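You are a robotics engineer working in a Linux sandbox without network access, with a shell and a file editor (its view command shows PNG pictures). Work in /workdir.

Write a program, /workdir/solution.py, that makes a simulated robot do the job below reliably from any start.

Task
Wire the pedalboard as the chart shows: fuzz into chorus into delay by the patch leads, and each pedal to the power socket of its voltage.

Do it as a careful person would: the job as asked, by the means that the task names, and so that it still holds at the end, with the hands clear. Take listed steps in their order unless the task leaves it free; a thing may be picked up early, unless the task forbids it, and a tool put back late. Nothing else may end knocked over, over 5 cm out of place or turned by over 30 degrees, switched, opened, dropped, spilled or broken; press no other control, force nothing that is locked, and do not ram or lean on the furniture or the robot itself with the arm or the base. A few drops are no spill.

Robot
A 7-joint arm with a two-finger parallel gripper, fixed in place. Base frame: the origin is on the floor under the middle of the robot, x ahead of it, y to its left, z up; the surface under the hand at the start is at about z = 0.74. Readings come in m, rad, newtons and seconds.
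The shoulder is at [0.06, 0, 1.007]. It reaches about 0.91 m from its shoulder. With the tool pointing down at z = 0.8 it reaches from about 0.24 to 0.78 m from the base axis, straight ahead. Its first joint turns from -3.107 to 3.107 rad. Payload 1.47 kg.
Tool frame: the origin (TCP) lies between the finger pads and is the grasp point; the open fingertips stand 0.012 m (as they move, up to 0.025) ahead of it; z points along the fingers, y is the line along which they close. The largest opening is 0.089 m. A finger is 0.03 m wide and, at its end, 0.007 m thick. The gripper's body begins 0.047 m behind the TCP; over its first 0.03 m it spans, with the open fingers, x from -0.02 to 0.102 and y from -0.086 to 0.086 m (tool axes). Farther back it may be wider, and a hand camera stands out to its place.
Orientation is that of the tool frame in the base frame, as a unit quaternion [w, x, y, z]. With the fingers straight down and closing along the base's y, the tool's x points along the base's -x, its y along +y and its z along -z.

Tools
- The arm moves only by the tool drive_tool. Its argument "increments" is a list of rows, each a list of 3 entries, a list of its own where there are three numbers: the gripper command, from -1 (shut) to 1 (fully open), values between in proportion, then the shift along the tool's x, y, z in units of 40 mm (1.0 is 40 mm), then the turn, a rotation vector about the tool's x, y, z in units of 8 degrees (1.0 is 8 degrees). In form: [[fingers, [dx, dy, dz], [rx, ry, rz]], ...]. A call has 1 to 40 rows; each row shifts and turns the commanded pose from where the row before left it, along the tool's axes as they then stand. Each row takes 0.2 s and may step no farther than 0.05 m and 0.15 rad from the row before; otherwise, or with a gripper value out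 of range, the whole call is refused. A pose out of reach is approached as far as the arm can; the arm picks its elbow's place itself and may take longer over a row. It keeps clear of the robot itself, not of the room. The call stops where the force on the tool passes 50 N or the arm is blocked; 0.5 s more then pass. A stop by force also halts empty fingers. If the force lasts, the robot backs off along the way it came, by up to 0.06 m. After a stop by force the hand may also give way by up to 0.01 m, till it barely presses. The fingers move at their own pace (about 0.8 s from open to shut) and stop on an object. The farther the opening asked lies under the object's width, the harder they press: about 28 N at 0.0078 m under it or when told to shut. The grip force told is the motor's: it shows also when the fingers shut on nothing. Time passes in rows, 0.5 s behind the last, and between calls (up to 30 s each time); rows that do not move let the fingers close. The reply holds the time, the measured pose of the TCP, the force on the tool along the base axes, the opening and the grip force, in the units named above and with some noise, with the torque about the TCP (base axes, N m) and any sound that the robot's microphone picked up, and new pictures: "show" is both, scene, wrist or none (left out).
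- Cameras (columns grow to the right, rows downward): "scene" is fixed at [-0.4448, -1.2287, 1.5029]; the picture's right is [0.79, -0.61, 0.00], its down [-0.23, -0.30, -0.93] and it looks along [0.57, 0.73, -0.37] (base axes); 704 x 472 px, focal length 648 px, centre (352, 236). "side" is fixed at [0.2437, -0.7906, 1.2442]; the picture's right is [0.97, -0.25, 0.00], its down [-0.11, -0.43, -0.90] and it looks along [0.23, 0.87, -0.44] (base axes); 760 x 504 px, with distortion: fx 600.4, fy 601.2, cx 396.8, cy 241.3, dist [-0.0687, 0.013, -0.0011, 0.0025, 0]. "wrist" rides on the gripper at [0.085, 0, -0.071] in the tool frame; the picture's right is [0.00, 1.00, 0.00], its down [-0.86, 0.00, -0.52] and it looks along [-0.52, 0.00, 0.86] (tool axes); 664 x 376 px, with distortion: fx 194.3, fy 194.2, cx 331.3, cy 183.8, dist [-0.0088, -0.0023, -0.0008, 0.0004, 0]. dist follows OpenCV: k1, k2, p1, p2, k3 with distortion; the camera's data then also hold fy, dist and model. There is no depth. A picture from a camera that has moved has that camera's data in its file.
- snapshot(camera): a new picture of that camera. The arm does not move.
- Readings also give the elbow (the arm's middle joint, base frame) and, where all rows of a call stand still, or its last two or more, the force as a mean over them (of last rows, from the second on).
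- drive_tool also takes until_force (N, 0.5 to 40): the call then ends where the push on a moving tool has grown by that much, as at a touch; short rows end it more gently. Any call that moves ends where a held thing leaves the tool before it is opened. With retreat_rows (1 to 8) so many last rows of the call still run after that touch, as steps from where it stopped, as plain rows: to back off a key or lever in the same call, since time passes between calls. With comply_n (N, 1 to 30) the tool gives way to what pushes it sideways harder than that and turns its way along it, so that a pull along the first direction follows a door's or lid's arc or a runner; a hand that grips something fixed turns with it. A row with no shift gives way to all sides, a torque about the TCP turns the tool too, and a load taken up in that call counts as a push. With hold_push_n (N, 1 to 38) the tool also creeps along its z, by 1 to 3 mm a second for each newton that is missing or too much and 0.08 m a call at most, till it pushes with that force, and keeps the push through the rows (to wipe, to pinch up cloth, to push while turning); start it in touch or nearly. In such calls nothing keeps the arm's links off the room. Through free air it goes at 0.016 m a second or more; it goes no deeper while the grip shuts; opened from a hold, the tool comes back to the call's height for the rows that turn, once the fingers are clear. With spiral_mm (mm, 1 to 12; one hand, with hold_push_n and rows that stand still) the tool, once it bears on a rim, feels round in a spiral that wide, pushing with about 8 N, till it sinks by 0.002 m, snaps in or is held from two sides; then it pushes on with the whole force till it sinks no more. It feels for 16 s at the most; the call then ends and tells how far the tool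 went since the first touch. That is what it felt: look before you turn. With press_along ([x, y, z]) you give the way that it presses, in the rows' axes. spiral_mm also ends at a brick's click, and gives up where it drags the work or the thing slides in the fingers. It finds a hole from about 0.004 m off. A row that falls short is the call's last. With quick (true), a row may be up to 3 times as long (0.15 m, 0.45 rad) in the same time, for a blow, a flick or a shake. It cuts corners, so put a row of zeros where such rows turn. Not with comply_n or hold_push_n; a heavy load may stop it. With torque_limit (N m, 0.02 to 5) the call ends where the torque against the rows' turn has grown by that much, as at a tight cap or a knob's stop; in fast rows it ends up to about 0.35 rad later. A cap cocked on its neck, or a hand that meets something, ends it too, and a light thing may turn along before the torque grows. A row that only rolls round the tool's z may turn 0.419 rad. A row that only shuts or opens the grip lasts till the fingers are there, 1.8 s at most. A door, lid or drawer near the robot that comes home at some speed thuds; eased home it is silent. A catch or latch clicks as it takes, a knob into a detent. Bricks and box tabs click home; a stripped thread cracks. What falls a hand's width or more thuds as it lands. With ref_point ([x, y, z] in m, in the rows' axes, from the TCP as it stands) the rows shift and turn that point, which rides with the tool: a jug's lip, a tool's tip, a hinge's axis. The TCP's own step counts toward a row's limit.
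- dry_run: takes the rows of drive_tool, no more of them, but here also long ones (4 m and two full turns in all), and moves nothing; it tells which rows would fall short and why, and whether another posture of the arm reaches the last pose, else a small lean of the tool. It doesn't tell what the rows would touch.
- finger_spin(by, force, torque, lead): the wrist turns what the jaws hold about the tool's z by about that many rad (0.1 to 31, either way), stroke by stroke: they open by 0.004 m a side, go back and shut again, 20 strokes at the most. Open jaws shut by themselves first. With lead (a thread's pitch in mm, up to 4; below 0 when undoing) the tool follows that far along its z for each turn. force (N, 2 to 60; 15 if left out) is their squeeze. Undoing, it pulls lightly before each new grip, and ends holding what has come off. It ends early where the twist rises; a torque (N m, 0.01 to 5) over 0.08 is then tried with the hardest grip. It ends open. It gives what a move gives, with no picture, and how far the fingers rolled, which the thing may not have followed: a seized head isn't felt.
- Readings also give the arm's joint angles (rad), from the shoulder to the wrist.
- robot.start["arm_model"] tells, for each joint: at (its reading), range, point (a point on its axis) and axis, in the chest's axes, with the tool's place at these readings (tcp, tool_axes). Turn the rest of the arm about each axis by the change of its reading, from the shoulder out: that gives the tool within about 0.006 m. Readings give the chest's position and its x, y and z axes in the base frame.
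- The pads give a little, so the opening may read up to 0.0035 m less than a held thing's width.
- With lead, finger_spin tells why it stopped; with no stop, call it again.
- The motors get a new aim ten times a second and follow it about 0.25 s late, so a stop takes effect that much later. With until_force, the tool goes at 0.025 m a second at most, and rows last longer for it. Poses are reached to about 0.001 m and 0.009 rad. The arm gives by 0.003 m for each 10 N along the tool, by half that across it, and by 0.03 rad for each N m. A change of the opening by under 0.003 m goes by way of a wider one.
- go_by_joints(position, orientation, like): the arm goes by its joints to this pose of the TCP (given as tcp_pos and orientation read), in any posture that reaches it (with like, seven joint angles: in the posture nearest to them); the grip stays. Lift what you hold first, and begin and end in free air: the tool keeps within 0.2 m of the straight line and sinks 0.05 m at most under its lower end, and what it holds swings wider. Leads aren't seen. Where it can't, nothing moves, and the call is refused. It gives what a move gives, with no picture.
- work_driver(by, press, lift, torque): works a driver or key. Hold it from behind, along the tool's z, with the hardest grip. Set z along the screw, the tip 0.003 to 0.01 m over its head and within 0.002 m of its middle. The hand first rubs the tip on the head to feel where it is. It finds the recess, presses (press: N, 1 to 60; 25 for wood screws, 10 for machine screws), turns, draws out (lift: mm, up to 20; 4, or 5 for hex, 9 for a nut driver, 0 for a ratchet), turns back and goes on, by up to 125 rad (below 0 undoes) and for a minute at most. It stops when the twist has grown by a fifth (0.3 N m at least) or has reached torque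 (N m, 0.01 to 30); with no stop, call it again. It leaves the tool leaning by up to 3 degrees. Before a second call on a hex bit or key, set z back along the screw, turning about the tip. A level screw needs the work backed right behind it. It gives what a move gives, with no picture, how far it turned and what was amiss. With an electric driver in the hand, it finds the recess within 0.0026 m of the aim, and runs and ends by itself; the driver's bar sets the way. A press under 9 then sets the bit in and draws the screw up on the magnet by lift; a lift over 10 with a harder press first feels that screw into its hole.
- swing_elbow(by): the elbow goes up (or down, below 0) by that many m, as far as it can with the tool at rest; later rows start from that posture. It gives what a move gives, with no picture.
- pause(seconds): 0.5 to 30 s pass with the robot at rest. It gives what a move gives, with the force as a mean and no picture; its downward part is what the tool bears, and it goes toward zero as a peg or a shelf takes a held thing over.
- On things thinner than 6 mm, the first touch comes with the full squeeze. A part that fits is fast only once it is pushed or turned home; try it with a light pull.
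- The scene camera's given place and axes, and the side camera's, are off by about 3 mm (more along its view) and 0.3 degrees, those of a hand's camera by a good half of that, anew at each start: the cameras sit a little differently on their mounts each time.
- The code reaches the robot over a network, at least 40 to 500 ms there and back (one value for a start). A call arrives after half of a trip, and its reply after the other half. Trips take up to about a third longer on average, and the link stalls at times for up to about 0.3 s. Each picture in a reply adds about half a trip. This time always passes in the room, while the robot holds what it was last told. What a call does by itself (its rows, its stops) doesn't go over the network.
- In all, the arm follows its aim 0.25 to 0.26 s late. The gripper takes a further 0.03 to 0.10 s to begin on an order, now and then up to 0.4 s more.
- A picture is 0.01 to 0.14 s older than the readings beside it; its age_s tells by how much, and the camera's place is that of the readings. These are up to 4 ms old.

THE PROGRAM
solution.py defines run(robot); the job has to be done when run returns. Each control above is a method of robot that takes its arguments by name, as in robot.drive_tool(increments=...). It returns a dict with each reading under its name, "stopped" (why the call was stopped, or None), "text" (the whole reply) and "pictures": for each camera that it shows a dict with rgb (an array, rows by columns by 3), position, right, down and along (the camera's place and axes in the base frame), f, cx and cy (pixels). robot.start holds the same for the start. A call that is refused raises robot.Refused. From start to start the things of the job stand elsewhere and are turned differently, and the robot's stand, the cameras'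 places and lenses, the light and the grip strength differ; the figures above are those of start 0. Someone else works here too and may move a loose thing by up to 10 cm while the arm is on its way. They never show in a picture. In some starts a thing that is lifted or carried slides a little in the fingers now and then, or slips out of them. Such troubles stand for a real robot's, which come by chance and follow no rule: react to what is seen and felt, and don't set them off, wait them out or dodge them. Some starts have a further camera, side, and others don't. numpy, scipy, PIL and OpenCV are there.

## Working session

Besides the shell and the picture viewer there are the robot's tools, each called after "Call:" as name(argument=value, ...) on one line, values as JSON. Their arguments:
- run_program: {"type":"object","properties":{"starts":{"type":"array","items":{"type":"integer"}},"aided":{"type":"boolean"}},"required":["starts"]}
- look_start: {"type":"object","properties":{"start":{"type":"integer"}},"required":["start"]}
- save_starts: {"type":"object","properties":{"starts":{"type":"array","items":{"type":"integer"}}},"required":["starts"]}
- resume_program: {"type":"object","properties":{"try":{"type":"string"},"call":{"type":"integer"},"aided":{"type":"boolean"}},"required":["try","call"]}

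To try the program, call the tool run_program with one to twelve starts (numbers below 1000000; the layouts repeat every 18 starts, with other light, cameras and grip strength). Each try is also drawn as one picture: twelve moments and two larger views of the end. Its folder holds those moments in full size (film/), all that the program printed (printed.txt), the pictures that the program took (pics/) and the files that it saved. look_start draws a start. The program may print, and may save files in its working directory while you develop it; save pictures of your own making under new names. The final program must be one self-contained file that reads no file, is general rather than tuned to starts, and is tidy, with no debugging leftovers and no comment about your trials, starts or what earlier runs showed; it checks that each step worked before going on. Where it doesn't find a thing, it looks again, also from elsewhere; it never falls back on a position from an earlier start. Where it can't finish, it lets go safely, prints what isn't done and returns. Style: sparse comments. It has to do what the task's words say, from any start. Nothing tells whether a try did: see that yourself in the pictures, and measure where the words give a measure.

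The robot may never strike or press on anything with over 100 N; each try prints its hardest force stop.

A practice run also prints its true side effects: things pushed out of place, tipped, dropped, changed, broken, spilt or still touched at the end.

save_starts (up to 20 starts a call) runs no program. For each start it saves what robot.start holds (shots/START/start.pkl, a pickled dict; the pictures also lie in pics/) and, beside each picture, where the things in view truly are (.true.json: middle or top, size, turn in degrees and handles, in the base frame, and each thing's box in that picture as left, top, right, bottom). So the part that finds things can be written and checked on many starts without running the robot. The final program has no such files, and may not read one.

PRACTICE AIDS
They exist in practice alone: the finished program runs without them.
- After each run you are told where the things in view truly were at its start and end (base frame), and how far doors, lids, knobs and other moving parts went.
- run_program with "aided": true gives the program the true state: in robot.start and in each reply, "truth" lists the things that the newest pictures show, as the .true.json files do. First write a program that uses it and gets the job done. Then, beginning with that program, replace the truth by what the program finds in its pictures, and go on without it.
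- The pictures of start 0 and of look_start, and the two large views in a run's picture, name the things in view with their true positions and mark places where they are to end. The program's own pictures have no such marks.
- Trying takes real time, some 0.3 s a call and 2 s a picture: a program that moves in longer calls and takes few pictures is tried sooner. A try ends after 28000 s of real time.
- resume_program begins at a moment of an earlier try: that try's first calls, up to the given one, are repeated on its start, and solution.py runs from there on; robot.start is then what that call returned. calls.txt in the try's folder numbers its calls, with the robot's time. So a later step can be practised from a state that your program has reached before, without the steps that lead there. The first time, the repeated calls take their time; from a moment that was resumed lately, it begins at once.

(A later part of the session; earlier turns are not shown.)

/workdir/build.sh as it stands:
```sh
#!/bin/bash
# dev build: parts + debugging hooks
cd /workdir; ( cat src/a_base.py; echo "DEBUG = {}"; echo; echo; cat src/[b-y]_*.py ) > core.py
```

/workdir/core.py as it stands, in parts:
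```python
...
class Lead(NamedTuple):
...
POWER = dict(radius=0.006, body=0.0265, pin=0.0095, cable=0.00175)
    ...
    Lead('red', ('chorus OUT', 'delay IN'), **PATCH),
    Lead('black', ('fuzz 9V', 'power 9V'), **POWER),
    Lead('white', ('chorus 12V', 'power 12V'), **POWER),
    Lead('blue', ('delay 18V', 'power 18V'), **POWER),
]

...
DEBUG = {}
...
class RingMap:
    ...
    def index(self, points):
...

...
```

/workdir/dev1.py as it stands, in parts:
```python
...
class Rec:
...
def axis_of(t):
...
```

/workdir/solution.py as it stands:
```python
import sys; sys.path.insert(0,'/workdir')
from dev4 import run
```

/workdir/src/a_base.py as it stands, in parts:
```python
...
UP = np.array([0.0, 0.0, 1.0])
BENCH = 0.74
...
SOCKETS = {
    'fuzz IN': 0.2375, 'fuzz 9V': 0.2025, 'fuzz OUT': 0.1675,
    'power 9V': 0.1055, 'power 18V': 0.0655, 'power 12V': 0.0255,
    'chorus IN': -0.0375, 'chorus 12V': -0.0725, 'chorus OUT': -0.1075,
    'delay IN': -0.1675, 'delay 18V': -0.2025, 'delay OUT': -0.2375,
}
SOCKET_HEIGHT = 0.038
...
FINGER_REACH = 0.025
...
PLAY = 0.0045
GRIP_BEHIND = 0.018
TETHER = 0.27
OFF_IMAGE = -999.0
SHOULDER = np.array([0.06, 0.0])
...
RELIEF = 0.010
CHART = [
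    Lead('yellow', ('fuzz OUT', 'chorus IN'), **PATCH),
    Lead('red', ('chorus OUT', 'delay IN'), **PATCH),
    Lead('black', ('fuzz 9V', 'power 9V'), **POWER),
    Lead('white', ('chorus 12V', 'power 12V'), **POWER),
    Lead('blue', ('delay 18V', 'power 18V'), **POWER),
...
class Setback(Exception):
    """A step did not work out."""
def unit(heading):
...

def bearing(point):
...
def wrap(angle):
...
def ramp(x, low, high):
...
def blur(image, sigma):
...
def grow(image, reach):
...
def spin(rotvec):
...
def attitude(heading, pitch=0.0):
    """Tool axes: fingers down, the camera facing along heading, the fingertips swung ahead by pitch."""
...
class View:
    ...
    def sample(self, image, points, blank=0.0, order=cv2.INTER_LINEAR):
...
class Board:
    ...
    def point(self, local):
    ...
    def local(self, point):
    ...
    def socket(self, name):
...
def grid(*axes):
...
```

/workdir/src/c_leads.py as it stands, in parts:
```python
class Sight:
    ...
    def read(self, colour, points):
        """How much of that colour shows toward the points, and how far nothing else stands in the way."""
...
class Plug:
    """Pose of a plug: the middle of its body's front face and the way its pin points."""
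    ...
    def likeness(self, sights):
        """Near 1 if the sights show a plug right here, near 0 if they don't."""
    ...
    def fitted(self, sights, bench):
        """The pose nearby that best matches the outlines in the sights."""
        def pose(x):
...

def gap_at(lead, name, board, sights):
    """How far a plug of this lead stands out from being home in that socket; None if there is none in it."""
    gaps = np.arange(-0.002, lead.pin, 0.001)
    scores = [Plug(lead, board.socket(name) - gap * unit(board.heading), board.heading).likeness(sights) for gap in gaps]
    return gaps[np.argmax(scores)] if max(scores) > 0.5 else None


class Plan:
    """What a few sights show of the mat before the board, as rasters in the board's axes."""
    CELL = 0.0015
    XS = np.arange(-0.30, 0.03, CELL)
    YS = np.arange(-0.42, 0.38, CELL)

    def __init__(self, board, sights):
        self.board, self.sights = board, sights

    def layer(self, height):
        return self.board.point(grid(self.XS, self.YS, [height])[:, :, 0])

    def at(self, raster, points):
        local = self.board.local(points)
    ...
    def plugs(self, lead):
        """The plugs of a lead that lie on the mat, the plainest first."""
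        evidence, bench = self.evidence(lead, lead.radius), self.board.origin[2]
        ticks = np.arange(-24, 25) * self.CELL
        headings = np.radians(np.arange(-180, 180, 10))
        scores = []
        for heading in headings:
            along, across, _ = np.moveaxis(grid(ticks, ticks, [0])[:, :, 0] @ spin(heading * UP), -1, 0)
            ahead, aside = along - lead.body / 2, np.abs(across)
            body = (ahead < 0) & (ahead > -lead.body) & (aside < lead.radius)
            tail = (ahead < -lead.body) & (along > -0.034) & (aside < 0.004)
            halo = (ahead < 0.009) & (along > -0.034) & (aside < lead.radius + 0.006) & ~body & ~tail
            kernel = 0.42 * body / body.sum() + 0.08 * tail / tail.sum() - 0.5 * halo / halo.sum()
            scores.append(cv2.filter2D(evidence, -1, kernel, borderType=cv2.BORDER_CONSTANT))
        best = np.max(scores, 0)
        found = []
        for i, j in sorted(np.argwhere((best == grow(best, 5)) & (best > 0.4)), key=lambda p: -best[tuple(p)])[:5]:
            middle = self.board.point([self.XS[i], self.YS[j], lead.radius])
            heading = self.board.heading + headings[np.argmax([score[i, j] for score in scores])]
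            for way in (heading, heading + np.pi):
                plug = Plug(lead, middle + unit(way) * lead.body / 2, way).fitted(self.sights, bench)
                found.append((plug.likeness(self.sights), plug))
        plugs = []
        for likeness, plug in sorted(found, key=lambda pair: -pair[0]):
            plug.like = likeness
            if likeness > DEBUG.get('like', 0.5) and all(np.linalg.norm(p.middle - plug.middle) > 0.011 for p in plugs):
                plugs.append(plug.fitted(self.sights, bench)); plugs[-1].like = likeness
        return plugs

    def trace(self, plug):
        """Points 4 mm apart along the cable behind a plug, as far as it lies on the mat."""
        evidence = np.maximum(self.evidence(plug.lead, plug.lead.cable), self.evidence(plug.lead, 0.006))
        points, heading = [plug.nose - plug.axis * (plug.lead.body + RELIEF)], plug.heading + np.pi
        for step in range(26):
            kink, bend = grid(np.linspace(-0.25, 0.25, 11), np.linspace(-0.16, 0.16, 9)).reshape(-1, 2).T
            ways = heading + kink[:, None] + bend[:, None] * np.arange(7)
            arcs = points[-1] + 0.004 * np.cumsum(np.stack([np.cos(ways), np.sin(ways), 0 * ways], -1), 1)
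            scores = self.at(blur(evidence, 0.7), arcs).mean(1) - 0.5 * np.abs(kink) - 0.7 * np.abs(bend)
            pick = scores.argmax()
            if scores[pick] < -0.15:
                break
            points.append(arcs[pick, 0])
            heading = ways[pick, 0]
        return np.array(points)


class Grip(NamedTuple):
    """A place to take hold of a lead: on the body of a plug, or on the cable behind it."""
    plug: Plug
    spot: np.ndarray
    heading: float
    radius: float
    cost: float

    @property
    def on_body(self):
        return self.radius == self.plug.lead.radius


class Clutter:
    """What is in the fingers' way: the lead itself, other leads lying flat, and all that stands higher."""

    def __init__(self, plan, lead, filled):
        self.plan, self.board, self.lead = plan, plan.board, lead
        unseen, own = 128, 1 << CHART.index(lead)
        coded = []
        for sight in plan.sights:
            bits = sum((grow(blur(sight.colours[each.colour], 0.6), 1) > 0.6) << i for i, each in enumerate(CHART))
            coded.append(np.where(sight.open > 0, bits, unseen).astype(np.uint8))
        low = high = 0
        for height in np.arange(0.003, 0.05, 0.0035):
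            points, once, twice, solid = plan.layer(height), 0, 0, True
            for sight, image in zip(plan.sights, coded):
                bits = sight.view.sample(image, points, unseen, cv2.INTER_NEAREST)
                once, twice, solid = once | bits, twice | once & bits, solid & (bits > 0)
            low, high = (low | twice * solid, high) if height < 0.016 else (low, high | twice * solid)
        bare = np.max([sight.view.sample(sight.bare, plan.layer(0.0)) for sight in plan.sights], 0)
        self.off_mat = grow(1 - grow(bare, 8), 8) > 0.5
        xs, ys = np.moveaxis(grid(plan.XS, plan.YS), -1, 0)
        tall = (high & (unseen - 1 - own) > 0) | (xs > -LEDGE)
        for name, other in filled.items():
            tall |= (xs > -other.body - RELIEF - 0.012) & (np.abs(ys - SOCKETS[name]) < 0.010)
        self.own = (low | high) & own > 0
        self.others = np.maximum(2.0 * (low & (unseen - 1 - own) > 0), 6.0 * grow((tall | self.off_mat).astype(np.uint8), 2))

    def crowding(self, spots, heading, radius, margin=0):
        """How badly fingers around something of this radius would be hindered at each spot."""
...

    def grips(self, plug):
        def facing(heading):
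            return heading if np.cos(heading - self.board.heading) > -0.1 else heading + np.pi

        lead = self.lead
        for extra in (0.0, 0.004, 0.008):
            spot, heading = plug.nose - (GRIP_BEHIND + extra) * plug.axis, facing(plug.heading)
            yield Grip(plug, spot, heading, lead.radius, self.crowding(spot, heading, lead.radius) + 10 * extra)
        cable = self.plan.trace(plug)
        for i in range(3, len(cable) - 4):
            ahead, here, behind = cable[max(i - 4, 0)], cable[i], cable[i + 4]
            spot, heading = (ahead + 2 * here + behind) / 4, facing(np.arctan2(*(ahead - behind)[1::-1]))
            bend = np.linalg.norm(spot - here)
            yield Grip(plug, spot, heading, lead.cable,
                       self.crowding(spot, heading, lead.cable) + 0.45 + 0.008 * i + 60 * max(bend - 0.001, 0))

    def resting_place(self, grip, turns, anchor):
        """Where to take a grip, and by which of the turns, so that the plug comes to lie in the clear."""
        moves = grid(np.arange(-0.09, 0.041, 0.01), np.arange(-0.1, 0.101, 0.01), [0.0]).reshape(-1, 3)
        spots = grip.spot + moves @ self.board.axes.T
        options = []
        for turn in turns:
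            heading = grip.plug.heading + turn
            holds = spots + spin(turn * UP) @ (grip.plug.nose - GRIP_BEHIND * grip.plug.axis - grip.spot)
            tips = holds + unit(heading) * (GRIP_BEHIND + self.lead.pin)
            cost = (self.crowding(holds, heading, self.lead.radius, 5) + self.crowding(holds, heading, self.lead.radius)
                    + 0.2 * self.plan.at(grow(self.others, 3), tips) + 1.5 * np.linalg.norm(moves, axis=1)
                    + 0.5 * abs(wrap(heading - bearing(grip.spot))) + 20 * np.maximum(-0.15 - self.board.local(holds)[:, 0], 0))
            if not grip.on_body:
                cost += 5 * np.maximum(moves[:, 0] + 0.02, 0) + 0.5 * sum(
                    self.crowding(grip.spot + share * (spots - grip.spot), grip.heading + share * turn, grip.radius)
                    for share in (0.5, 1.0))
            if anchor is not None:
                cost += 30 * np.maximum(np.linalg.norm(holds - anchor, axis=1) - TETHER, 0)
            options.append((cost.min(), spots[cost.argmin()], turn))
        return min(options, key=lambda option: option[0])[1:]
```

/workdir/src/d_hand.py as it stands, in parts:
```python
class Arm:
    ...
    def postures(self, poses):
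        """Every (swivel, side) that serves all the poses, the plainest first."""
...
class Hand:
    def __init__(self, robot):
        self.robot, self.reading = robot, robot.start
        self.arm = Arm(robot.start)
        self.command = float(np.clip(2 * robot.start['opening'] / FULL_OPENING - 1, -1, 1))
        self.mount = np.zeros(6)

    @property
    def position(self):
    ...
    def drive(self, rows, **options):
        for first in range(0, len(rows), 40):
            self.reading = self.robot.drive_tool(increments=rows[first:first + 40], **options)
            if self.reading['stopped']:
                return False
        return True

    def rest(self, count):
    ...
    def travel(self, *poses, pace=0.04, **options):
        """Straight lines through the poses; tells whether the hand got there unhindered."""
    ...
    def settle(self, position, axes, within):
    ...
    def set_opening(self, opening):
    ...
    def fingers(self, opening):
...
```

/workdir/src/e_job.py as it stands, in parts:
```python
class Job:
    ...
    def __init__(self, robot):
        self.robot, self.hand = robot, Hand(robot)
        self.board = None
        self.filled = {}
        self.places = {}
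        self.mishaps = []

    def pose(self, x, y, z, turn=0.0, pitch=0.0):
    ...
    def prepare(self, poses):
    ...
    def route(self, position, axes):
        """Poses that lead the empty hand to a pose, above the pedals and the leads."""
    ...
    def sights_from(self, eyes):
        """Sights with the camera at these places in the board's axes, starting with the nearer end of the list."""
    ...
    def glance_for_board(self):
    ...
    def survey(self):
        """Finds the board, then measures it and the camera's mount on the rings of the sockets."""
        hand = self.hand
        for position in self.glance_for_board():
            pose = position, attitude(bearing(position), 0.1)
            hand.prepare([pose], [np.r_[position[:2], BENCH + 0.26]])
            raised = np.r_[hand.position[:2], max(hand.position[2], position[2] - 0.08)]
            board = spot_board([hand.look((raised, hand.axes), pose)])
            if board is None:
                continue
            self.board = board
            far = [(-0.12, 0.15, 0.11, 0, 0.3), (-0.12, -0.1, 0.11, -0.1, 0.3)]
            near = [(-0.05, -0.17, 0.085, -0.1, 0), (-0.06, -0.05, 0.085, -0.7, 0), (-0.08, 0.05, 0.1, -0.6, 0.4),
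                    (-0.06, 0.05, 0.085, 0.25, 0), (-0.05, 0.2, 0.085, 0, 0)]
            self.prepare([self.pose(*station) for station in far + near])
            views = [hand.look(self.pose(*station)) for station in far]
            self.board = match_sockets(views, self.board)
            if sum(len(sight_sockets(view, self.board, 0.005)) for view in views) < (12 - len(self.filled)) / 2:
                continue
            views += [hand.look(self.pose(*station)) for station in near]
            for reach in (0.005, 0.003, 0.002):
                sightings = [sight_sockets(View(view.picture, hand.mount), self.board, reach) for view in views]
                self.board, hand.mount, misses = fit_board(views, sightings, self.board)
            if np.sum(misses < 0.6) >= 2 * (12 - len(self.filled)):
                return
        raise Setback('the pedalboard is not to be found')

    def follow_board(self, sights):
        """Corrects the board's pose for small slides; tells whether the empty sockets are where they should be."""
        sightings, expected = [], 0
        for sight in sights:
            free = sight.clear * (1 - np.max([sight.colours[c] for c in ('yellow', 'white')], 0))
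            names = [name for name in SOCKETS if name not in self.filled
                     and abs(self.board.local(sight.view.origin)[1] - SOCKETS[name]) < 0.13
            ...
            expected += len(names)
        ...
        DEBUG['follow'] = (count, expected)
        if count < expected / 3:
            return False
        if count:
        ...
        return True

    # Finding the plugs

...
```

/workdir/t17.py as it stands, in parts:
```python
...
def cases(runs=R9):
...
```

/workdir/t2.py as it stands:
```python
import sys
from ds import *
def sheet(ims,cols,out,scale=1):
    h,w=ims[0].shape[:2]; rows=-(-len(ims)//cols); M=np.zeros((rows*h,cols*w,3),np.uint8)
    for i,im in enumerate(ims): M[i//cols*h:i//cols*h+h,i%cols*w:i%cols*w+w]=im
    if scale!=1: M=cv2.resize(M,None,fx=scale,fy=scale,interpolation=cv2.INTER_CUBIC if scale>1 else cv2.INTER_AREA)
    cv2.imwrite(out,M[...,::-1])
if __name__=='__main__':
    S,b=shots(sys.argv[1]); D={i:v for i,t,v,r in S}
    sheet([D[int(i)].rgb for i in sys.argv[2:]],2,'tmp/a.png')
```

```bash
cd /workdir; cp -r src src_v1; python3 - <<'E'
def sub(p,a,b):
    s=open(p).read(); assert s.count(a)==1,(p,a,s.count(a)); open(p,'w').write(s.replace(a,b))
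A,C,D,J='src/a_base.py','src/c_leads.py','src/d_hand.py','src/e_job.py'
sub(A,"GRIP_BEHIND = 0.018\nTETHER = 0.27\n","GRIP_BEHIND = 0.02\nTETHER = 0.31\nSPRING_BACK = 0.025\n")
sub(C,"""        self.board, self.sights = board, sights

    def layer""","""        self.board, self.sights = board, sights
        bare = np.max([sight.view.sample(sight.bare, self.layer(0.0)) for sight in sights], 0)
        self.off_mat = grow(1 - grow(bare, 8), 8) > 0.5
        self.inland = (grow(self.off_mat.astype(np.uint8), 5) == 0) | (self.XS > -0.06)[:, None]

    def layer""")
sub(C,"best = np.max(scores, 0)\n        found","best = np.max(scores, 0) * self.inland\n        found")
sub(C,"""        evidence = np.maximum(self.evidence(plug.lead, plug.lead.cable), self.evidence(plug.lead, 0.006))
""","""        evidence = blur(np.maximum(self.evidence(plug.lead, plug.lead.cable), self.evidence(plug.lead, 0.006)), 0.7)
""")
sub(C,"self.at(blur(evidence, 0.7), arcs)","self.at(evidence, arcs)")
sub(C,"for step in range(26):","for step in range(42):")
sub(C,"""        return np.array(points)

""","""        return np.array(points)

    def strands(self, lead):
        \"\"\"Places and headings of straight bits of a lead's cable that lie on the mat.\"\"\"
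        evidence = self.evidence(lead, lead.cable)
        ticks = np.arange(-11, 12) * self.CELL
        headings = np.radians(np.arange(-80, 81, 10))
        scores = []
        for heading in headings:
            along, aside, _ = np.abs(np.moveaxis(grid(ticks, ticks, [0])[:, :, 0] @ spin(heading * UP), -1, 0))
            core, flanks = (along < 0.014) & (aside < 0.0015), (along < 0.014) & (abs(aside - 0.006) < 0.002)
            scores.append(cv2.filter2D(evidence, -1, 0.5 * core / core.sum() - 0.5 * flanks / flanks.sum()))
        best = np.max(scores, 0) * self.inland
        return [(self.board.point([self.XS[i], self.YS[j], lead.cable]),
                 self.board.heading + headings[np.argmax([score[i, j] for score in scores])])
                for i, j in np.argwhere((best == grow(best, 3)) & (best > 0.5))]

""")
sub(C,"""    radius: float
    cost: float

    @property
    def on_body(self):
        return self.radius == self.plug.lead.radius
""","""    behind: float
    cost: float

    @property
    def on_body(self):
        return self.behind < self.plug.lead.body + RELIEF

    @property
    def radius(self):
        return self.plug.lead.radius if self.on_body else self.plug.lead.cable
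""")
sub(C,"""        bare = np.max([sight.view.sample(sight.bare, plan.layer(0.0)) for sight in plan.sights], 0)
        self.off_mat = grow(1 - grow(bare, 8), 8) > 0.5
""","")
sub(C,"tall | self.off_mat","tall | plan.off_mat")
s=open(C).read(); i=s.index("    def grips(self, plug):")
s=s[:i]+'''    def grips(self, plug):
        lead = self.lead
        for extra in (0.0, 0.004, 0.011):
            spot = plug.nose - (GRIP_BEHIND + extra) * plug.axis
            yield Grip(plug, spot, plug.heading, GRIP_BEHIND + extra, self.crowding(spot, plug.heading, lead.radius) + 15 * extra)
        cable = self.plan.trace(plug)
        for i in range(3, len(cable) - 4):
            ahead, here, behind = cable[max(i - 4, 0)], cable[i], cable[i + 4]
            spot, heading = (ahead + 2 * here + behind) / 4, np.arctan2(*(ahead - behind)[1::-1])
            bend = np.linalg.norm(spot - here)
            yield Grip(plug, spot, heading, lead.body + RELIEF + 0.004 * i,
                       self.crowding(spot, heading, lead.cable) + 0.45 + 0.012 * i + 60 * max(bend - 0.001, 0))

    def blind_grips(self, place):
        """Grips on the cable, for drawing out a plug that is hidden near that place."""
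        for spot, heading in self.plan.strands(self.lead):
            apart = max(np.linalg.norm((spot - place)[:2]), 0.06)
            yield Grip(Plug(self.lead, spot + apart * unit(heading), heading), spot, heading, apart,
                       self.crowding(spot, heading, self.lead.cable) + 5 * apart)

    def resting_place(self, grip, turns, anchor):
        """Where to take a grip, and by which of the turns, so that the plug comes to lie in the clear."""
        moves = grid(np.arange(-0.11, 0.041, 0.01), np.arange(-0.1, 0.101, 0.01), [0.0]).reshape(-1, 3) @ self.board.axes.T
        spots, length = grip.spot + moves, np.linalg.norm(moves, axis=1)
        kept = moves if grip.on_body else moves * (1 - SPRING_BACK / np.maximum(length, SPRING_BACK))[:, None]
        options = []
        for turn in turns:
            heading = grip.plug.heading + turn
            holds = grip.spot + kept + spin(turn * UP) @ (grip.plug.nose - GRIP_BEHIND * grip.plug.axis - grip.spot)
            tips = holds + unit(heading) * (GRIP_BEHIND + self.lead.pin)
            cost = (self.crowding(holds, heading, self.lead.radius, 5) + self.crowding(holds, heading, self.lead.radius)
                    + 0.2 * self.plan.at(grow(self.others, 3), tips) + 1.5 * length
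                    + 0.5 * abs(wrap(heading - bearing(grip.spot))) + 20 * np.maximum(-0.15 - self.board.local(holds)[:, 0], 0)
                    + 50 * np.maximum(-0.28 - self.board.local(spots)[:, 0], 0))
            if not grip.on_body:
                cost += 15 * np.maximum(moves @ unit(grip.heading) + 0.045, 0) + 0.4 * sum(
                    self.crowding(grip.spot + share * moves, grip.heading + share * turn, grip.radius) for share in (0.5, 1.0))
            if anchor is not None:
                tether = max(TETHER - grip.behind, np.linalg.norm(grip.spot - anchor))
                cost += 40 * np.maximum(np.linalg.norm(spots - anchor, axis=1) - tether, 0)
            options.append((cost.min(), spots[cost.argmin()], turn))
        return min(options, key=lambda option: option[0])[1:]
'''
open(C,'w').write(s)

sub(D,"        self.mount = np.zeros(6)\n","        self.mount = np.zeros(6)\n        self.snapped = False\n")
sub(D,"""            if self.reading['stopped']:
                return False""","""            self.snapped |= 'snap' in str(self.reading.get('heard'))
            if self.reading['stopped']:
                return False""")
E
cat > /tmp/job_tail.py <<'E'
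    # Finding the plugs

    def empty(self, lead):
        return [name for name in lead.sockets if name not in self.filled]

    def sweep(self, x, z):
        plan = Plan(self.board, self.sights_from([(x, y, z) for y in (-0.24, -0.08, 0.08, 0.24)]))
        for lead in filter(self.empty, CHART):
            for plug in plan.plugs(lead)[:1]:
                self.places[lead] = plug.middle
        return plan

    def close_look(self, place):
        x, y, _ = self.board.local(place)
        eyes = [(x - 0.095, y - 0.085, 0.2), (x - 0.035, y, 0.19), (x - 0.095, y + 0.085, 0.2)]
        sights = self.sights_from(eyes)
        if not self.follow_board(sights):
            self.survey()
            sights = self.sights_from(eyes)
        return Plan(self.board, sights)

    def locate(self, lead):
        """A close plan of the loose plugs of a lead, and those plugs; if they are hidden, one of where they last were."""
        sweeps = [(-0.2, 0.24), (-0.1, 0.2), (-0.27, 0.22)]
        last = self.places.get(lead, self.board.socket(self.empty(lead)[0]))
        for attempt in range(7):
            if lead in self.places:
                plan = self.close_look(self.places[lead])
                plugs = plan.plugs(lead)[:len(self.empty(lead))]
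                place = self.places.pop(lead)
                near = [plug for plug in plugs if np.linalg.norm(plug.middle - place) < 0.07]
                if plugs:
                    self.places[lead] = np.mean([plug.middle for plug in near or plugs[:1]], 0)
                if near:
                    return plan, plugs
            elif sweeps:
                self.sweep(*sweeps.pop(0))
        self.places[lead] = last
        return self.close_look(last - 0.04 * unit(self.board.heading)), []

    # Handling

    def grip_pose(self, spot, heading):
        return np.r_[spot[:2], self.board.origin[2] + FINGER_REACH + 0.0013], attitude(heading)

    def socket_pose(self, lead, name, gap=0.0):
        return self.pose(-GRIP_BEHIND - gap, SOCKETS[name], SOCKET_HEIGHT + FINGER_REACH + 0.0013 - lead.radius)

    def holding(self, radius):
        opening = self.hand.reading['opening']
        return abs(opening - 2 * radius) < 0.0012 if radius > 0.004 else 0.0008 < opening < 2 * radius + 0.002

    def options(self, clutter, plugs):
        """Grips with their costs and the socket to go to; no socket where the plug has to be laid out afresh first."""
        lead, board = clutter.lead, self.board
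        if not plugs:
            yield from ((grip.cost, grip, None) for grip in clutter.blind_grips(self.places[lead]))
            return
        free = sorted(self.empty(lead), key=SOCKETS.get)
        plugs = sorted(plugs, key=lambda plug: board.local(plug.middle)[1])
        if len(plugs) < len(free):
            free.sort(key=lambda name: np.linalg.norm(board.socket(name) - plugs[0].middle))
        for plug, name in zip(plugs, free):
            ready = (abs(plug.nose[2] - board.origin[2] - lead.radius) < 0.003 and abs(plug.rise) < 0.12
                     and any(self.hand.arm.postures([self.grip_pose(plug.middle, plug.heading), self.socket_pose(lead, name)])))
            covers = sum(ramp(abs(board.local(other.middle)[1] - SOCKETS[name]), 0.09, 0.02) for other in plugs if other is not plug)
            for grip in clutter.grips(plug):
                if ready and grip.behind < GRIP_BEHIND + 0.005 and np.cos(plug.heading - board.heading) > 0:
                    yield grip.cost + 0.35 * covers, grip, name
                else:
                    yield grip.cost + 0.2 * grip.on_body, grip, None

    def choose(self, clutter, plugs):
        """The most promising grip within reach, with the heading of the hand and the socket to go to."""
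        def cost(option):
            return option[0] + 0.4 * sum(np.linalg.norm((option[1].spot - spot)[:2]) < 0.012 for spot in self.tried)

        options = sorted(self.options(clutter, plugs), key=cost)
        DEBUG['options'] = options
        for _, grip, name in options:
            heading = grip.heading + np.pi * (np.cos(grip.heading - self.board.heading) < -0.1)
            if any(self.hand.arm.postures([self.grip_pose(grip.spot, heading)])):
                self.tried.append(grip.spot)
                return grip, heading, name
        raise Setback('there is nowhere to take hold of it')

    def take(self, plan, grip, heading):
        """Shuts the fingers on the grip; gives the plug's pose as last seen."""
        hand, plug, bench = self.hand, grip.plug, self.board.origin[2]
        position, axes = self.grip_pose(grip.spot, heading)
        hand.set_opening(2 * (grip.radius + PLAY))
        sight = self.sight(*self.route(position + 0.06 * UP + 0.008 * unit(heading), axes))
        if grip.on_body:
            again = plug.fitted([sight], bench)
            DEBUG['again'] = again, again.likeness([sight])
            if again.likeness([sight]) < 0.4 or np.linalg.norm((again.nose - plug.nose)[:2]) > 0.005:
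                raise Setback('the plug is not where it was')
            plug = plug.fitted(plan.sights + [sight], bench)
            position, axes = self.grip_pose(grip.spot + plug.middle - grip.plug.middle, heading + plug.heading - grip.plug.heading)
        if hand.travel((position + 0.04 * UP, axes), (position + 0.017 * UP, axes), pace=0.005, until_force=4):
            hand.settle(position + 0.017 * UP, axes, 0.001)
            hand.travel((position - 0.0006 * UP * (not grip.on_body), axes), pace=0.003, until_force=4)
        if hand.position[2] - position[2] > max(grip.radius - 0.002, 0.0015):
            raise Setback('the fingers do not get down to it')
        hand.fingers(0)
        if not self.holding(grip.radius):
            raise Setback('the fingers did not shut on it alone')
        return plug

    def let_go(self, back=0.0):
        hand = self.hand
        hand.fingers(max(hand.reading['opening'], 0.004) + 0.008)
        position = hand.position + back * hand.axes[:, 0]
        clear = np.r_[position[:2], max(position[2], self.board.origin[2] + 0.085)]
        for attempt in range(3):
            if hand.travel((position, hand.axes), (clear, hand.axes), pace=0.005, until_force=5):
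                break
            hand.fingers(min(hand.reading['opening'] + 0.008, 0.04))
            position, clear = hand.position + 0.01 * hand.axes[:, 0], clear + 0.015 * hand.axes[:, 0]

    def carry(self, grip, *poses):
        arrived = self.hand.travel(*poses, pace=0.005, until_force=6)
        if not self.holding(grip.radius):
            self.places[grip.plug.lead] = np.r_[self.hand.position[:2], grip.spot[2]]
            raise Setback('it slipped from the fingers')
        return arrived

    def lay_out(self, clutter, grip, heading):
        """Takes the held lead to where its plug lies in the clear, and lets go."""
        hand, lead = self.hand, grip.plug.lead
        natural = wrap(bearing(grip.spot) - grip.plug.heading)
        turns = [turn for turn in (0.0, natural / 3, natural * 2 / 3, natural) if turn == 0
                 or np.cos(heading + turn - self.board.heading) > 0 and (grip.on_body or abs(turn) < 0.6 and grip.behind < 0.1)]
        anchor = next((self.board.socket(name) for name in lead.sockets if name in self.filled), None)
        spot, turn = clutter.resting_place(grip, turns, anchor)
        DEBUG['rest'] = spot, turn
        position, axes = self.grip_pose(spot, heading + turn)
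        level = position[2] + (0.055 if grip.on_body else 0.006)
        self.carry(grip, (np.r_[hand.position[:2], max(level, hand.position[2])], hand.axes), (np.r_[position[:2], level], axes))
        hand.travel((np.r_[hand.position[:2], position[2] + 0.001], hand.axes), pace=0.005, until_force=4)
        self.places[lead] = np.r_[hand.position[:2], grip.spot[2]] + spin(turn * UP) @ (grip.plug.middle - grip.spot)
        self.let_go()

    def seat(self, lead, name, tip):
        """Pushes the held plug till it snaps in: feels for the hole if the pin misses it, rocks the plug if it jams."""
        hand, board = self.hand, self.board
        way = unit(board.heading)

        def offset():
            return (hand.position + hand.axes @ tip - board.socket(name)) @ board.axes

        def push(axes):
            hand.travel((hand.position + (lead.pin + 0.009 - offset()[0]) * way, axes), pace=0.0015, until_force=14)
            DEBUG['seat'].append(('push', offset(), np.arcsin(-axes[2, 0])))

        DEBUG['seat'] = []
        hand.snapped = False
        push(attitude(board.heading))
        if not hand.snapped and offset()[0] < 0.0035:
            hand.drive(hand.rest(10), hold_push_n=13, spiral_mm=5, press_along=(hand.axes.T @ way).tolist())
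            DEBUG['seat'].append(('spiral', offset(), np.arcsin(-hand.axes[2, 0])))
        for pitch in np.array([0.07, 0.14, -0.06, -0.13]) * (1 if offset()[2] > -0.001 else -1):
            if hand.snapped or offset()[0] < 0.003:
                break
            axes = attitude(board.heading, pitch)
            pivot = hand.position + hand.axes @ tip - way * min(offset()[0], lead.pin) / 2
            hand.travel((pivot + axes @ hand.axes.T @ (hand.position - pivot), axes), pace=0.002)
            push(axes)
        return hand.snapped

    def withdraw(self, lead):
        """Draws the held plug back from the sockets; tells whether it came."""
        hand = self.hand
        short = self.board.local(hand.position)[0] + GRIP_BEHIND + lead.pin + 0.018
        return short < 0 or hand.travel((hand.position - short * unit(self.board.heading), hand.axes), pace=0.002, until_force=9)

    def plug_in(self, grip, plug, name):
        """Carries the held plug to the socket and seats it; tells whether it is in the socket."""
        hand, lead, board = self.hand, plug.lead, self.board
        ahead = -hand.axes[:, 0] * [1, 1, 0]
        reach = (plug.nose - hand.position) @ ahead + lead.pin
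        tip = hand.axes.T @ (reach * ahead + (board.origin[2] + lead.radius - hand.position[2]) * UP)
        tip = DEBUG.get('spoil', lambda tip: tip)(tip)
        DEBUG['tip'] = tip
        aside = np.copysign(0.04, board.local(hand.position)[1] - SOCKETS[name])
        raised = np.r_[hand.position[:2], board.origin[2] + 0.085]
        if not self.carry(grip, (raised, hand.axes), self.pose(-reach - 0.035, SOCKETS[name] + aside, 0.085)):
            return False
        if not self.follow_board([self.sight()]):
            return False
        way, axes = unit(self.board.heading), attitude(self.board.heading)
        mouth = self.board.socket(name) - axes @ tip
        if not self.carry(grip, (mouth - 0.014 * way + 0.026 * UP, axes), (mouth - 0.01 * way, axes)):
            return False
        hand.settle(mouth - 0.006 * way, axes, 0.0008)
        if not self.seat(lead, name, tip):
            if self.withdraw(lead):
                return False
            self.doubtful.add(name)
        return True

    def advance(self, lead):
        """One step toward having this lead plugged in."""
        plan, plugs = self.locate(lead)
        clutter = Clutter(plan, lead, self.filled)
        grip, heading, name = self.choose(clutter, plugs)
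        self.prepare([self.grip_pose(grip.spot, heading)] + ([self.socket_pose(lead, name)] if name else []))
        try:
            plug = self.take(plan, grip, heading)
            firm = self.hand.position[2] - self.board.origin[2] - FINGER_REACH < lead.radius - 0.003
            if name and firm and self.plug_in(grip, plug, name):
                self.filled[name] = lead
                self.tried.clear()
                self.places[lead] = next((other.middle for other in plugs if other is not grip.plug), self.places[lead])
                self.let_go(0.006)
            else:
                self.lay_out(clutter, grip, heading)
        except Setback:
            self.let_go()
            raise

    # Checking

    def press_home(self, name):
        """Takes the plug in a socket afresh and pushes it; forgets it if it does not hold there."""
        hand, lead = self.hand, self.filled[name]
        position, axes = self.socket_pose(lead, name, 0.006)
        self.prepare([(position, axes)])
        hand.set_opening(2 * (lead.radius + PLAY))
        hand.travel(*self.route(position + 0.03 * UP, axes))
        hand.settle(position + 0.03 * UP, axes, 0.001)
        if hand.travel((position - 0.002 * UP, axes), pace=0.004, until_force=4):
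            hand.fingers(0)
            if self.holding(lead.radius):
                hand.travel((hand.position + (lead.pin + 0.006) * unit(self.board.heading), axes), pace=0.0015, until_force=14)
                held = not hand.travel((hand.position - 0.012 * unit(self.board.heading), axes), pace=0.001, until_force=4)
            else:
                held = False
            self.doubtful.discard(name)
            if not held:
                self.places[lead] = self.board.point([-0.05, SOCKETS[name], lead.radius])
                del self.filled[name]
        self.let_go(0.004)

    def inspect(self):
        """The filled sockets in which the pictures do not show the right plug pushed home."""
        sights = self.sights_from([(-0.06, y, 0.18) for y in np.linspace(-0.24, 0.24, 6)])
        self.follow_board(sights)
        DEBUG['sights'] = sights
        return {name for name, lead in self.filled.items() if not is_home(lead, name, self.board, sights)}

    def wire(self, lead):
        for attempt in range(24):
            if not self.empty(lead):
                break
            try:
                self.advance(lead)
                for name in list(self.doubtful):
                    self.press_home(name)
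            except (Setback, self.robot.Refused) as setback:
                print(f'{lead.colour} lead: {setback}')

    def work(self):
        self.survey()
        for turn in range(3):
            for lead in CHART:
                self.wire(lead)
            self.doubtful |= self.inspect()
            for name in sorted(self.doubtful, key=SOCKETS.get):
                self.press_home(name)
            if not any(map(self.empty, CHART)):
                break

    def stand_clear(self):
        hand = self.hand
        if hand.command < -0.99:
            self.let_go()
        hand.travel((np.r_[hand.position[:2], max(hand.position[2], BENCH + 0.2)], hand.axes))


def run(robot):
    job = Job(robot)
    try:
        job.work()
    except (Setback, robot.Refused) as setback:
        print(f'Giving up: {setback}')
    job.stand_clear()
    for lead in CHART:
        for name in lead.sockets:
            if name not in job.filled or name in job.doubtful:
                print(f'Not done: the {lead.colour} lead is not known to be home in {name}')
E
python3 - <<'E'
def sub(p,a,b):
    s=open(p).read(); assert s.count(a)==1,(p,a,s.count(a)); open(p,'w').write(s.replace(a,b))
J='/workdir/src/e_job.py'; C='/workdir/src/c_leads.py'
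s=open(J).read(); i=s.index("    # Finding the plugs"); open(J,'w').write(s[:i]+open('/tmp/job_tail.py').read())
sub(J,"        self.mishaps = []\n","        self.doubtful = set()\n        self.tried = []\n")
sub(J,"        if count < expected / 3:\n","        if count < (expected - 2) / 3:\n")
sub(J,"""        hand = self.hand
        for position in self.glance_for_board():""","""        hand, known = self.hand, self.board
        for position in self.glance_for_board():""")
sub(J,"""        raise Setback('the pedalboard is not to be found')""","""        self.board = known
        if known is None:
            raise Setback('the pedalboard is not to be found')""")
s=open(C).read(); i=s.index("def gap_at("); j=s.index("class Plan:")
s=s[:i]+'''def is_home(lead, name, board, sights):
    """Whether the sights show a plug of this lead all the way in that socket."""
    sights = [sight for sight in sights if abs(board.local(sight.view.origin)[1] - SOCKETS[name]) < 0.12]
    gaps = np.arange(-0.002, lead.pin, 0.001)
    scores = [Plug(lead, board.socket(name) - gap * unit(board.heading), board.heading).likeness(sights) for gap in gaps]
    DEBUG.setdefault('gaps', {})[name] = gaps[np.argmax(scores)], max(scores)
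    return max(scores) > 0.5 and gaps[np.argmax(scores)] < 0.0035


'''+s[j:]
open(C,'w').write(s)
E
cd /workdir; ./build.sh; python3 -c "import core"; cat > t18.py <<'E'
from t17 import *
for p,i,r,b,prev,nxt,mk in cases(['009_start0','009_start2']):
    if (p[-1],i) not in (('0',438),('0',395),('0',470),('2',198),('2',151),('2',163)): continue
    lead=next(l for l in CHART if l.colour==r['colour'])
    plan=Plan(b,[mk(q) for q in prev]); plugs=plan.plugs(lead)
    cl=Clutter(plan,lead,{k:next(l for l in CHART if l.colour==v) for k,v in r['filled'].items()})
    im=plan.sights[1].view.sample(plan.sights[1].view.rgb,plan.layer(0.002)).copy()
    im2=plan.sights[0].view.sample(plan.sights[0].view.rgb,plan.layer(0.002)).copy()
    im=np.where(im.sum(-1,keepdims=True)>0,im,im2)
    K=4; im=cv2.resize(im,None,fx=K,fy=K,interpolation=cv2.INTER_CUBIC)
    def px(q): l=b.local(q); return (int(((l[1]-plan.YS[0])/plan.CELL+.5)*K),int(((l[0]-plan.XS[0])/plan.CELL+.5)*K))
    G=sorted((g for pl in plugs for g in cl.grips(pl)),key=lambda g:g.cost)
    for g in G: cv2.circle(im,px(g.spot),3,(0,255,0) if g.cost<0.9 else (255,0,255),-1)
    for s,h in plan.strands(lead): cv2.line(im,px(s-0.003*unit(h)),px(s+0.003*unit(h)),(0,255,255),1)
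    g=G[0]; anchor=next((b.socket(n) for n in lead.sockets if n in r['filled']),None)
    spot,turn=cl.resting_place(g,[0.0],anchor); cv2.arrowedLine(im,px(g.spot),px(spot),(255,255,255),1)
    print(p,i,lead.colour,[(round(g.cost,2),round(g.behind,3)) for g in G[:4]])
    c=px(plugs[0].middle)[0]; c=min(max(c,260),im.shape[1]-260)
    globals().setdefault('ims',[]).append(im[:,c-260:c+260])
from t2 import sheet
sheet(ims,len(ims),'tmp/a.png',0.85)
E
python3 t18.py
```

```text
009_start0 438 white [(np.float64(0.62), 0.092), (np.float64(0.64), 0.097), (np.float64(0.66), 0.101), (np.float64(0.67), 0.105)]
009_start0 470 white [(np.float64(0.75), 0.124), (np.float64(0.75), 0.12), (np.float64(0.77), 0.129), (np.float64(0.9), 0.116)]
009_start2 198 white [(np.float64(0.11), 0.02), (np.float64(0.41), 0.024), (np.float64(1.02), 0.031), (np.float64(1.09), 0.161)]
```

View /workdir/tmp/a.png

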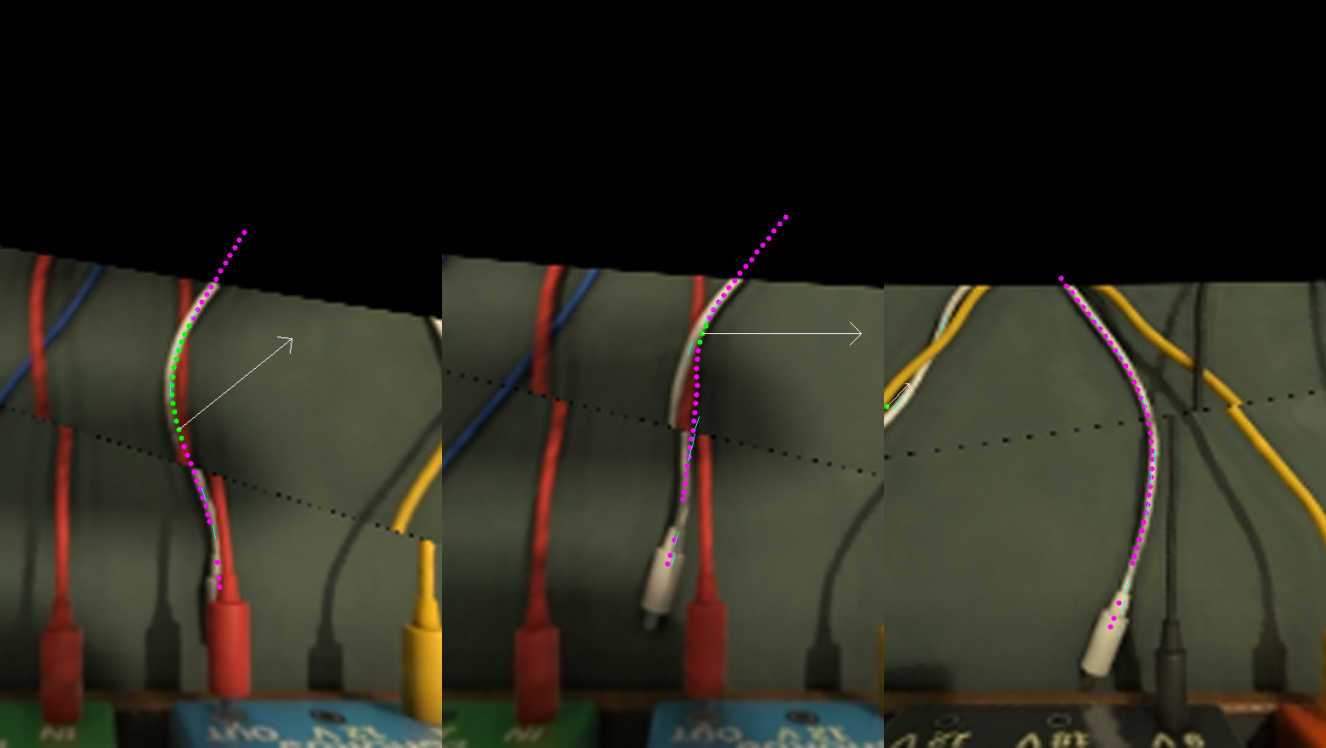

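```bash
cd /workdir; cat > ed.py <<'E'
A,B,C,D,J=['/workdir/src/%s.py'%n for n in ('a_base','b_board','c_leads','d_hand','e_job')]
def sub(p,a,b):
    s=open(p).read(); assert s.count(a)==1,(p,a,s.count(a)); open(p,'w').write(s.replace(a,b))
E
python3 - <<'E'
from ed import *
sub(A,"""    Lead('black', ('fuzz 9V', 'power 9V'), **POWER),
    Lead('white', ('chorus 12V', 'power 12V'), **POWER),
""","""    Lead('white', ('chorus 12V', 'power 12V'), **POWER),
    Lead('black', ('fuzz 9V', 'power 9V'), **POWER),
""")
sub(J,"""        eyes = [(x - 0.095, y - 0.085, 0.2), (x - 0.035, y, 0.19), (x - 0.095, y + 0.085, 0.2)]
""","""        eyes = [(max(x - back, -0.26), y + aside, 0.195)
                for back, aside in ((0.2, -0.06), (0.095, -0.085), (0.035, 0), (0.095, 0.085), (0.2, 0.06))]
""")
sub(J,"""        if not self.follow_board(sights):
            self.survey()""","""        if not self.follow_board(sights[1:-1]):
            self.survey()""")
sub(J,"if hand.position[2] - position[2] > max(grip.radius - 0.002, 0.0015):","if hand.position[2] - position[2] > 0.006:")
sub(J,"else 0.0008 < opening < 2 * radius + 0.002","else 0.0008 < opening < 0.009")
sub(J,"""        arrived = self.hand.travel(*poses, pace=0.005, until_force=6)
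""","""        arrived = self.hand.travel(*poses, pace=0.005 if grip.on_body else 0.003, until_force=5)
""")
E
./build.sh
cat > dev3.py <<'E'
import pickle, time, traceback, functools, sys
import core
from core import *
from dev1 import Rec, axis_of
FRONT={'patch':0.006,'power':0.0135}
def truth(job,colour,n=1):
    out=[]
    for tag,r in reversed(job.robot.log):
        if r.get('pictures') and 'truth' in r:
            out+=[(np.array(t['centre'])+axis_of(t)*FRONT[t['name'].split()[1]],axis_of(t)) for t in r['truth'] if t['name'].startswith(colour) and 'plug' in t['name']]
            n-=1
            if n==0: break
    return out
def mm(x): return np.round(np.asarray(x)*1000,1).tolist()
def loc(job,p): return np.round(job.board.local(p)*1000).astype(int).tolist()
def P(job,*a): print('%5.0f'%job.hand.reading['time'],*a)
def hook(name,after=None,before=None):
    f=getattr(Job,name)
    @functools.wraps(f)
    def g(job,*a,**k):
        old=job.robot.tag; job.robot.tag=name if name not in('sight','carry') else old
        if before: before(job,*a)
        try: out=f(job,*a,**k)
        finally: job.robot.tag=old
        if after: after(job,out,*a)
        return out
    setattr(Job,name,g)
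def note(j,**k): j.robot.log.append(('note',dict(k,board=(*j.board.origin,j.board.heading),mount=j.hand.mount,filled={a:v.colour for a,v in j.filled.items()})))
def a_survey(j,o): P(j,'survey',j.board.origin.round(4),round(np.degrees(j.board.heading),2),mm(j.hand.mount))
def b_follow(j,s): j._b=j.board
def a_follow(j,o,s):
    d=j._b.local(j.board.origin); t=np.degrees(j.board.heading-j._b.heading)
    if not o or np.linalg.norm(d)>0.001 or abs(t)>0.25: P(j,'  follow',o,DEBUG['follow'],mm(d[:2]),round(t,2))
def a_locate(j,o,lead):
    T=truth(j,lead.colour,5)
    P(j,lead.colour,'; '.join('%s %d like %.2f err %s'%(loc(j,p.nose),np.degrees(wrap(p.heading-j.board.heading)),p.like,round(min([np.linalg.norm(p.nose-t[0]) for t in T]+[9])*1000,1) if T else '') for p in o[1]) or 'HIDDEN')
def a_choose(j,o,c,plugs):
    g,heading,name=o; best={}
    for cost,gr,n in DEBUG['options']:
        k=(plugs.index(gr.plug) if plugs else 0,'B' if gr.on_body else 'c'); best[k]=min(best.get(k,99),cost)
    P(j,'  ->',name or 'SHIFT',loc(j,g.spot)[:2],'at %d'%(g.behind*1000),'%.2f'%g.cost,' '.join('%d%s:%.1f'%(*k,v) for k,v in sorted(best.items())))
    note(j,kind='choose',colour=c.lead.colour,spot=g.spot,heading=heading)
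def a_take(j,o,plan,g,h): j._took='open %.1f z %.1f'%(j.hand.reading['opening']*1000,(j.hand.position[2]-j.board.origin[2]-FINGER_REACH)*1000)
def a_sight(j,o,*a):
    h=j.hand
    if j.robot.tag=='plug_in':
        T=truth(j,j._lead.colour)
        note(j,kind='held',tip=DEBUG['tip'],colour=j._lead.colour)
        if T:
            n,ax=min(T,key=lambda t:np.linalg.norm(t[0]-h.position)); d=h.axes.T@(n+ax*j._lead.pin-h.position)-DEBUG['tip']; ax=h.axes.T@ax
            if np.abs(d).max()>0.002 or abs(ax[2])>0.05: P(j,'  IN-HAND off',mm(d),'axis',ax[1:].round(2).tolist())
def b_plug(j,grip,plug,name): j._lead=plug.lead
def a_seat(j,o,lead,name,tip): P(j,'  seat',o,j._took,'|',' '.join('%s(%.0f,%.0f,%.0f)%s'%(k[0],*(d*1000),'@%.2f'%p if abs(p)>0.02 else '') for k,d,p in DEBUG['seat']))
def a_carry(j,o,*a):
    if not o: P(j,'  carry stopped',j.hand.reading['stopped'][11:50],loc(j,j.hand.position))
def a_lay(j,o,*a): P(j,'  laid',j._took,loc(j,DEBUG['rest'][0])[:2],round(np.degrees(DEBUG['rest'][1])))
def a_withdraw(j,o,*a): P(j,'  withdraw',o)
def a_press(j,o,name): P(j,'  PRESS',name,name in j.filled,name in j.doubtful)
def a_inspect(j,o):
    note(j,kind='inspect'); P(j,'inspect',sorted(o),' '.join('%.0f/%.2f'%(g*1000,s) for g,s in DEBUG.get('gaps',{}).values()))
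def a_sweep(j,o,*a): P(j,'  sweep',{l.colour:loc(j,p)[:2] for l,p in j.places.items() if j.empty(l)})
hook('survey',a_survey); hook('follow_board',a_follow,b_follow); hook('locate',a_locate); hook('choose',a_choose); hook('take',a_take); hook('sight',a_sight)
hook('plug_in',None,b_plug); hook('seat',a_seat); hook('carry',a_carry); hook('lay_out',a_lay); hook('let_go'); hook('inspect',a_inspect)
hook('withdraw',a_withdraw); hook('press_home',a_press); hook('sweep',a_sweep)
jobs=[]
_init=Job.__init__
def init(j,robot): _init(j,robot); jobs.append(j)
Job.__init__=init
def run(robot):
    robot=Rec(robot)
    try: core.run(robot)
    except Exception: traceback.print_exc(file=sys.stdout)
    finally:
        j=jobs[-1]
        pickle.dump(dict(log=robot.log,board=(*j.board.origin,j.board.heading),mount=j.hand.mount),open('log.pkl','wb'))
def quiet(run):
    def g(robot):
        import contextlib
        with open('notes.txt','w',buffering=1) as f, contextlib.redirect_stdout(f): run(robot)
    return g
E
cat > dev4.py <<'E'
import dev3, random
from dev3 import *
rng=random.Random()
_take,_pose=Job.take,Job.grip_pose
def take(j,plan,grip,heading):
    tilt=rng.choice([0,0.1,-0.1,0.16,-0.16,0.16]) if grip.behind<0.025 else 0
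    lever=rng.choice([0.0,0.01,0.02+grip.plug.lead.pin]); ax=rng.choice([0,0,0.003,-0.003])
    DEBUG['spoil']=lambda tip: tip+[ax,0,-lever*tilt]
    j.grip_pose=lambda spot,h:(_pose(j,spot,h)[0]+0.019*(-np.sin(tilt))*unit(h),attitude(h,tilt))
    try: return _take(j,plan,grip,heading)
    finally: del j.grip_pose
Job.take=take
def run(robot):
    rng.seed(int(robot.start['pictures']['wrist']['rgb'].sum())); dev3.run(robot)
E
echo "import sys; sys.path.insert(0,'/workdir')
import dev3, dev4
run=dev3.quiet(dev4.run)" > solution.py; python3 -c "import dev4"
```

```text
(no output)
```

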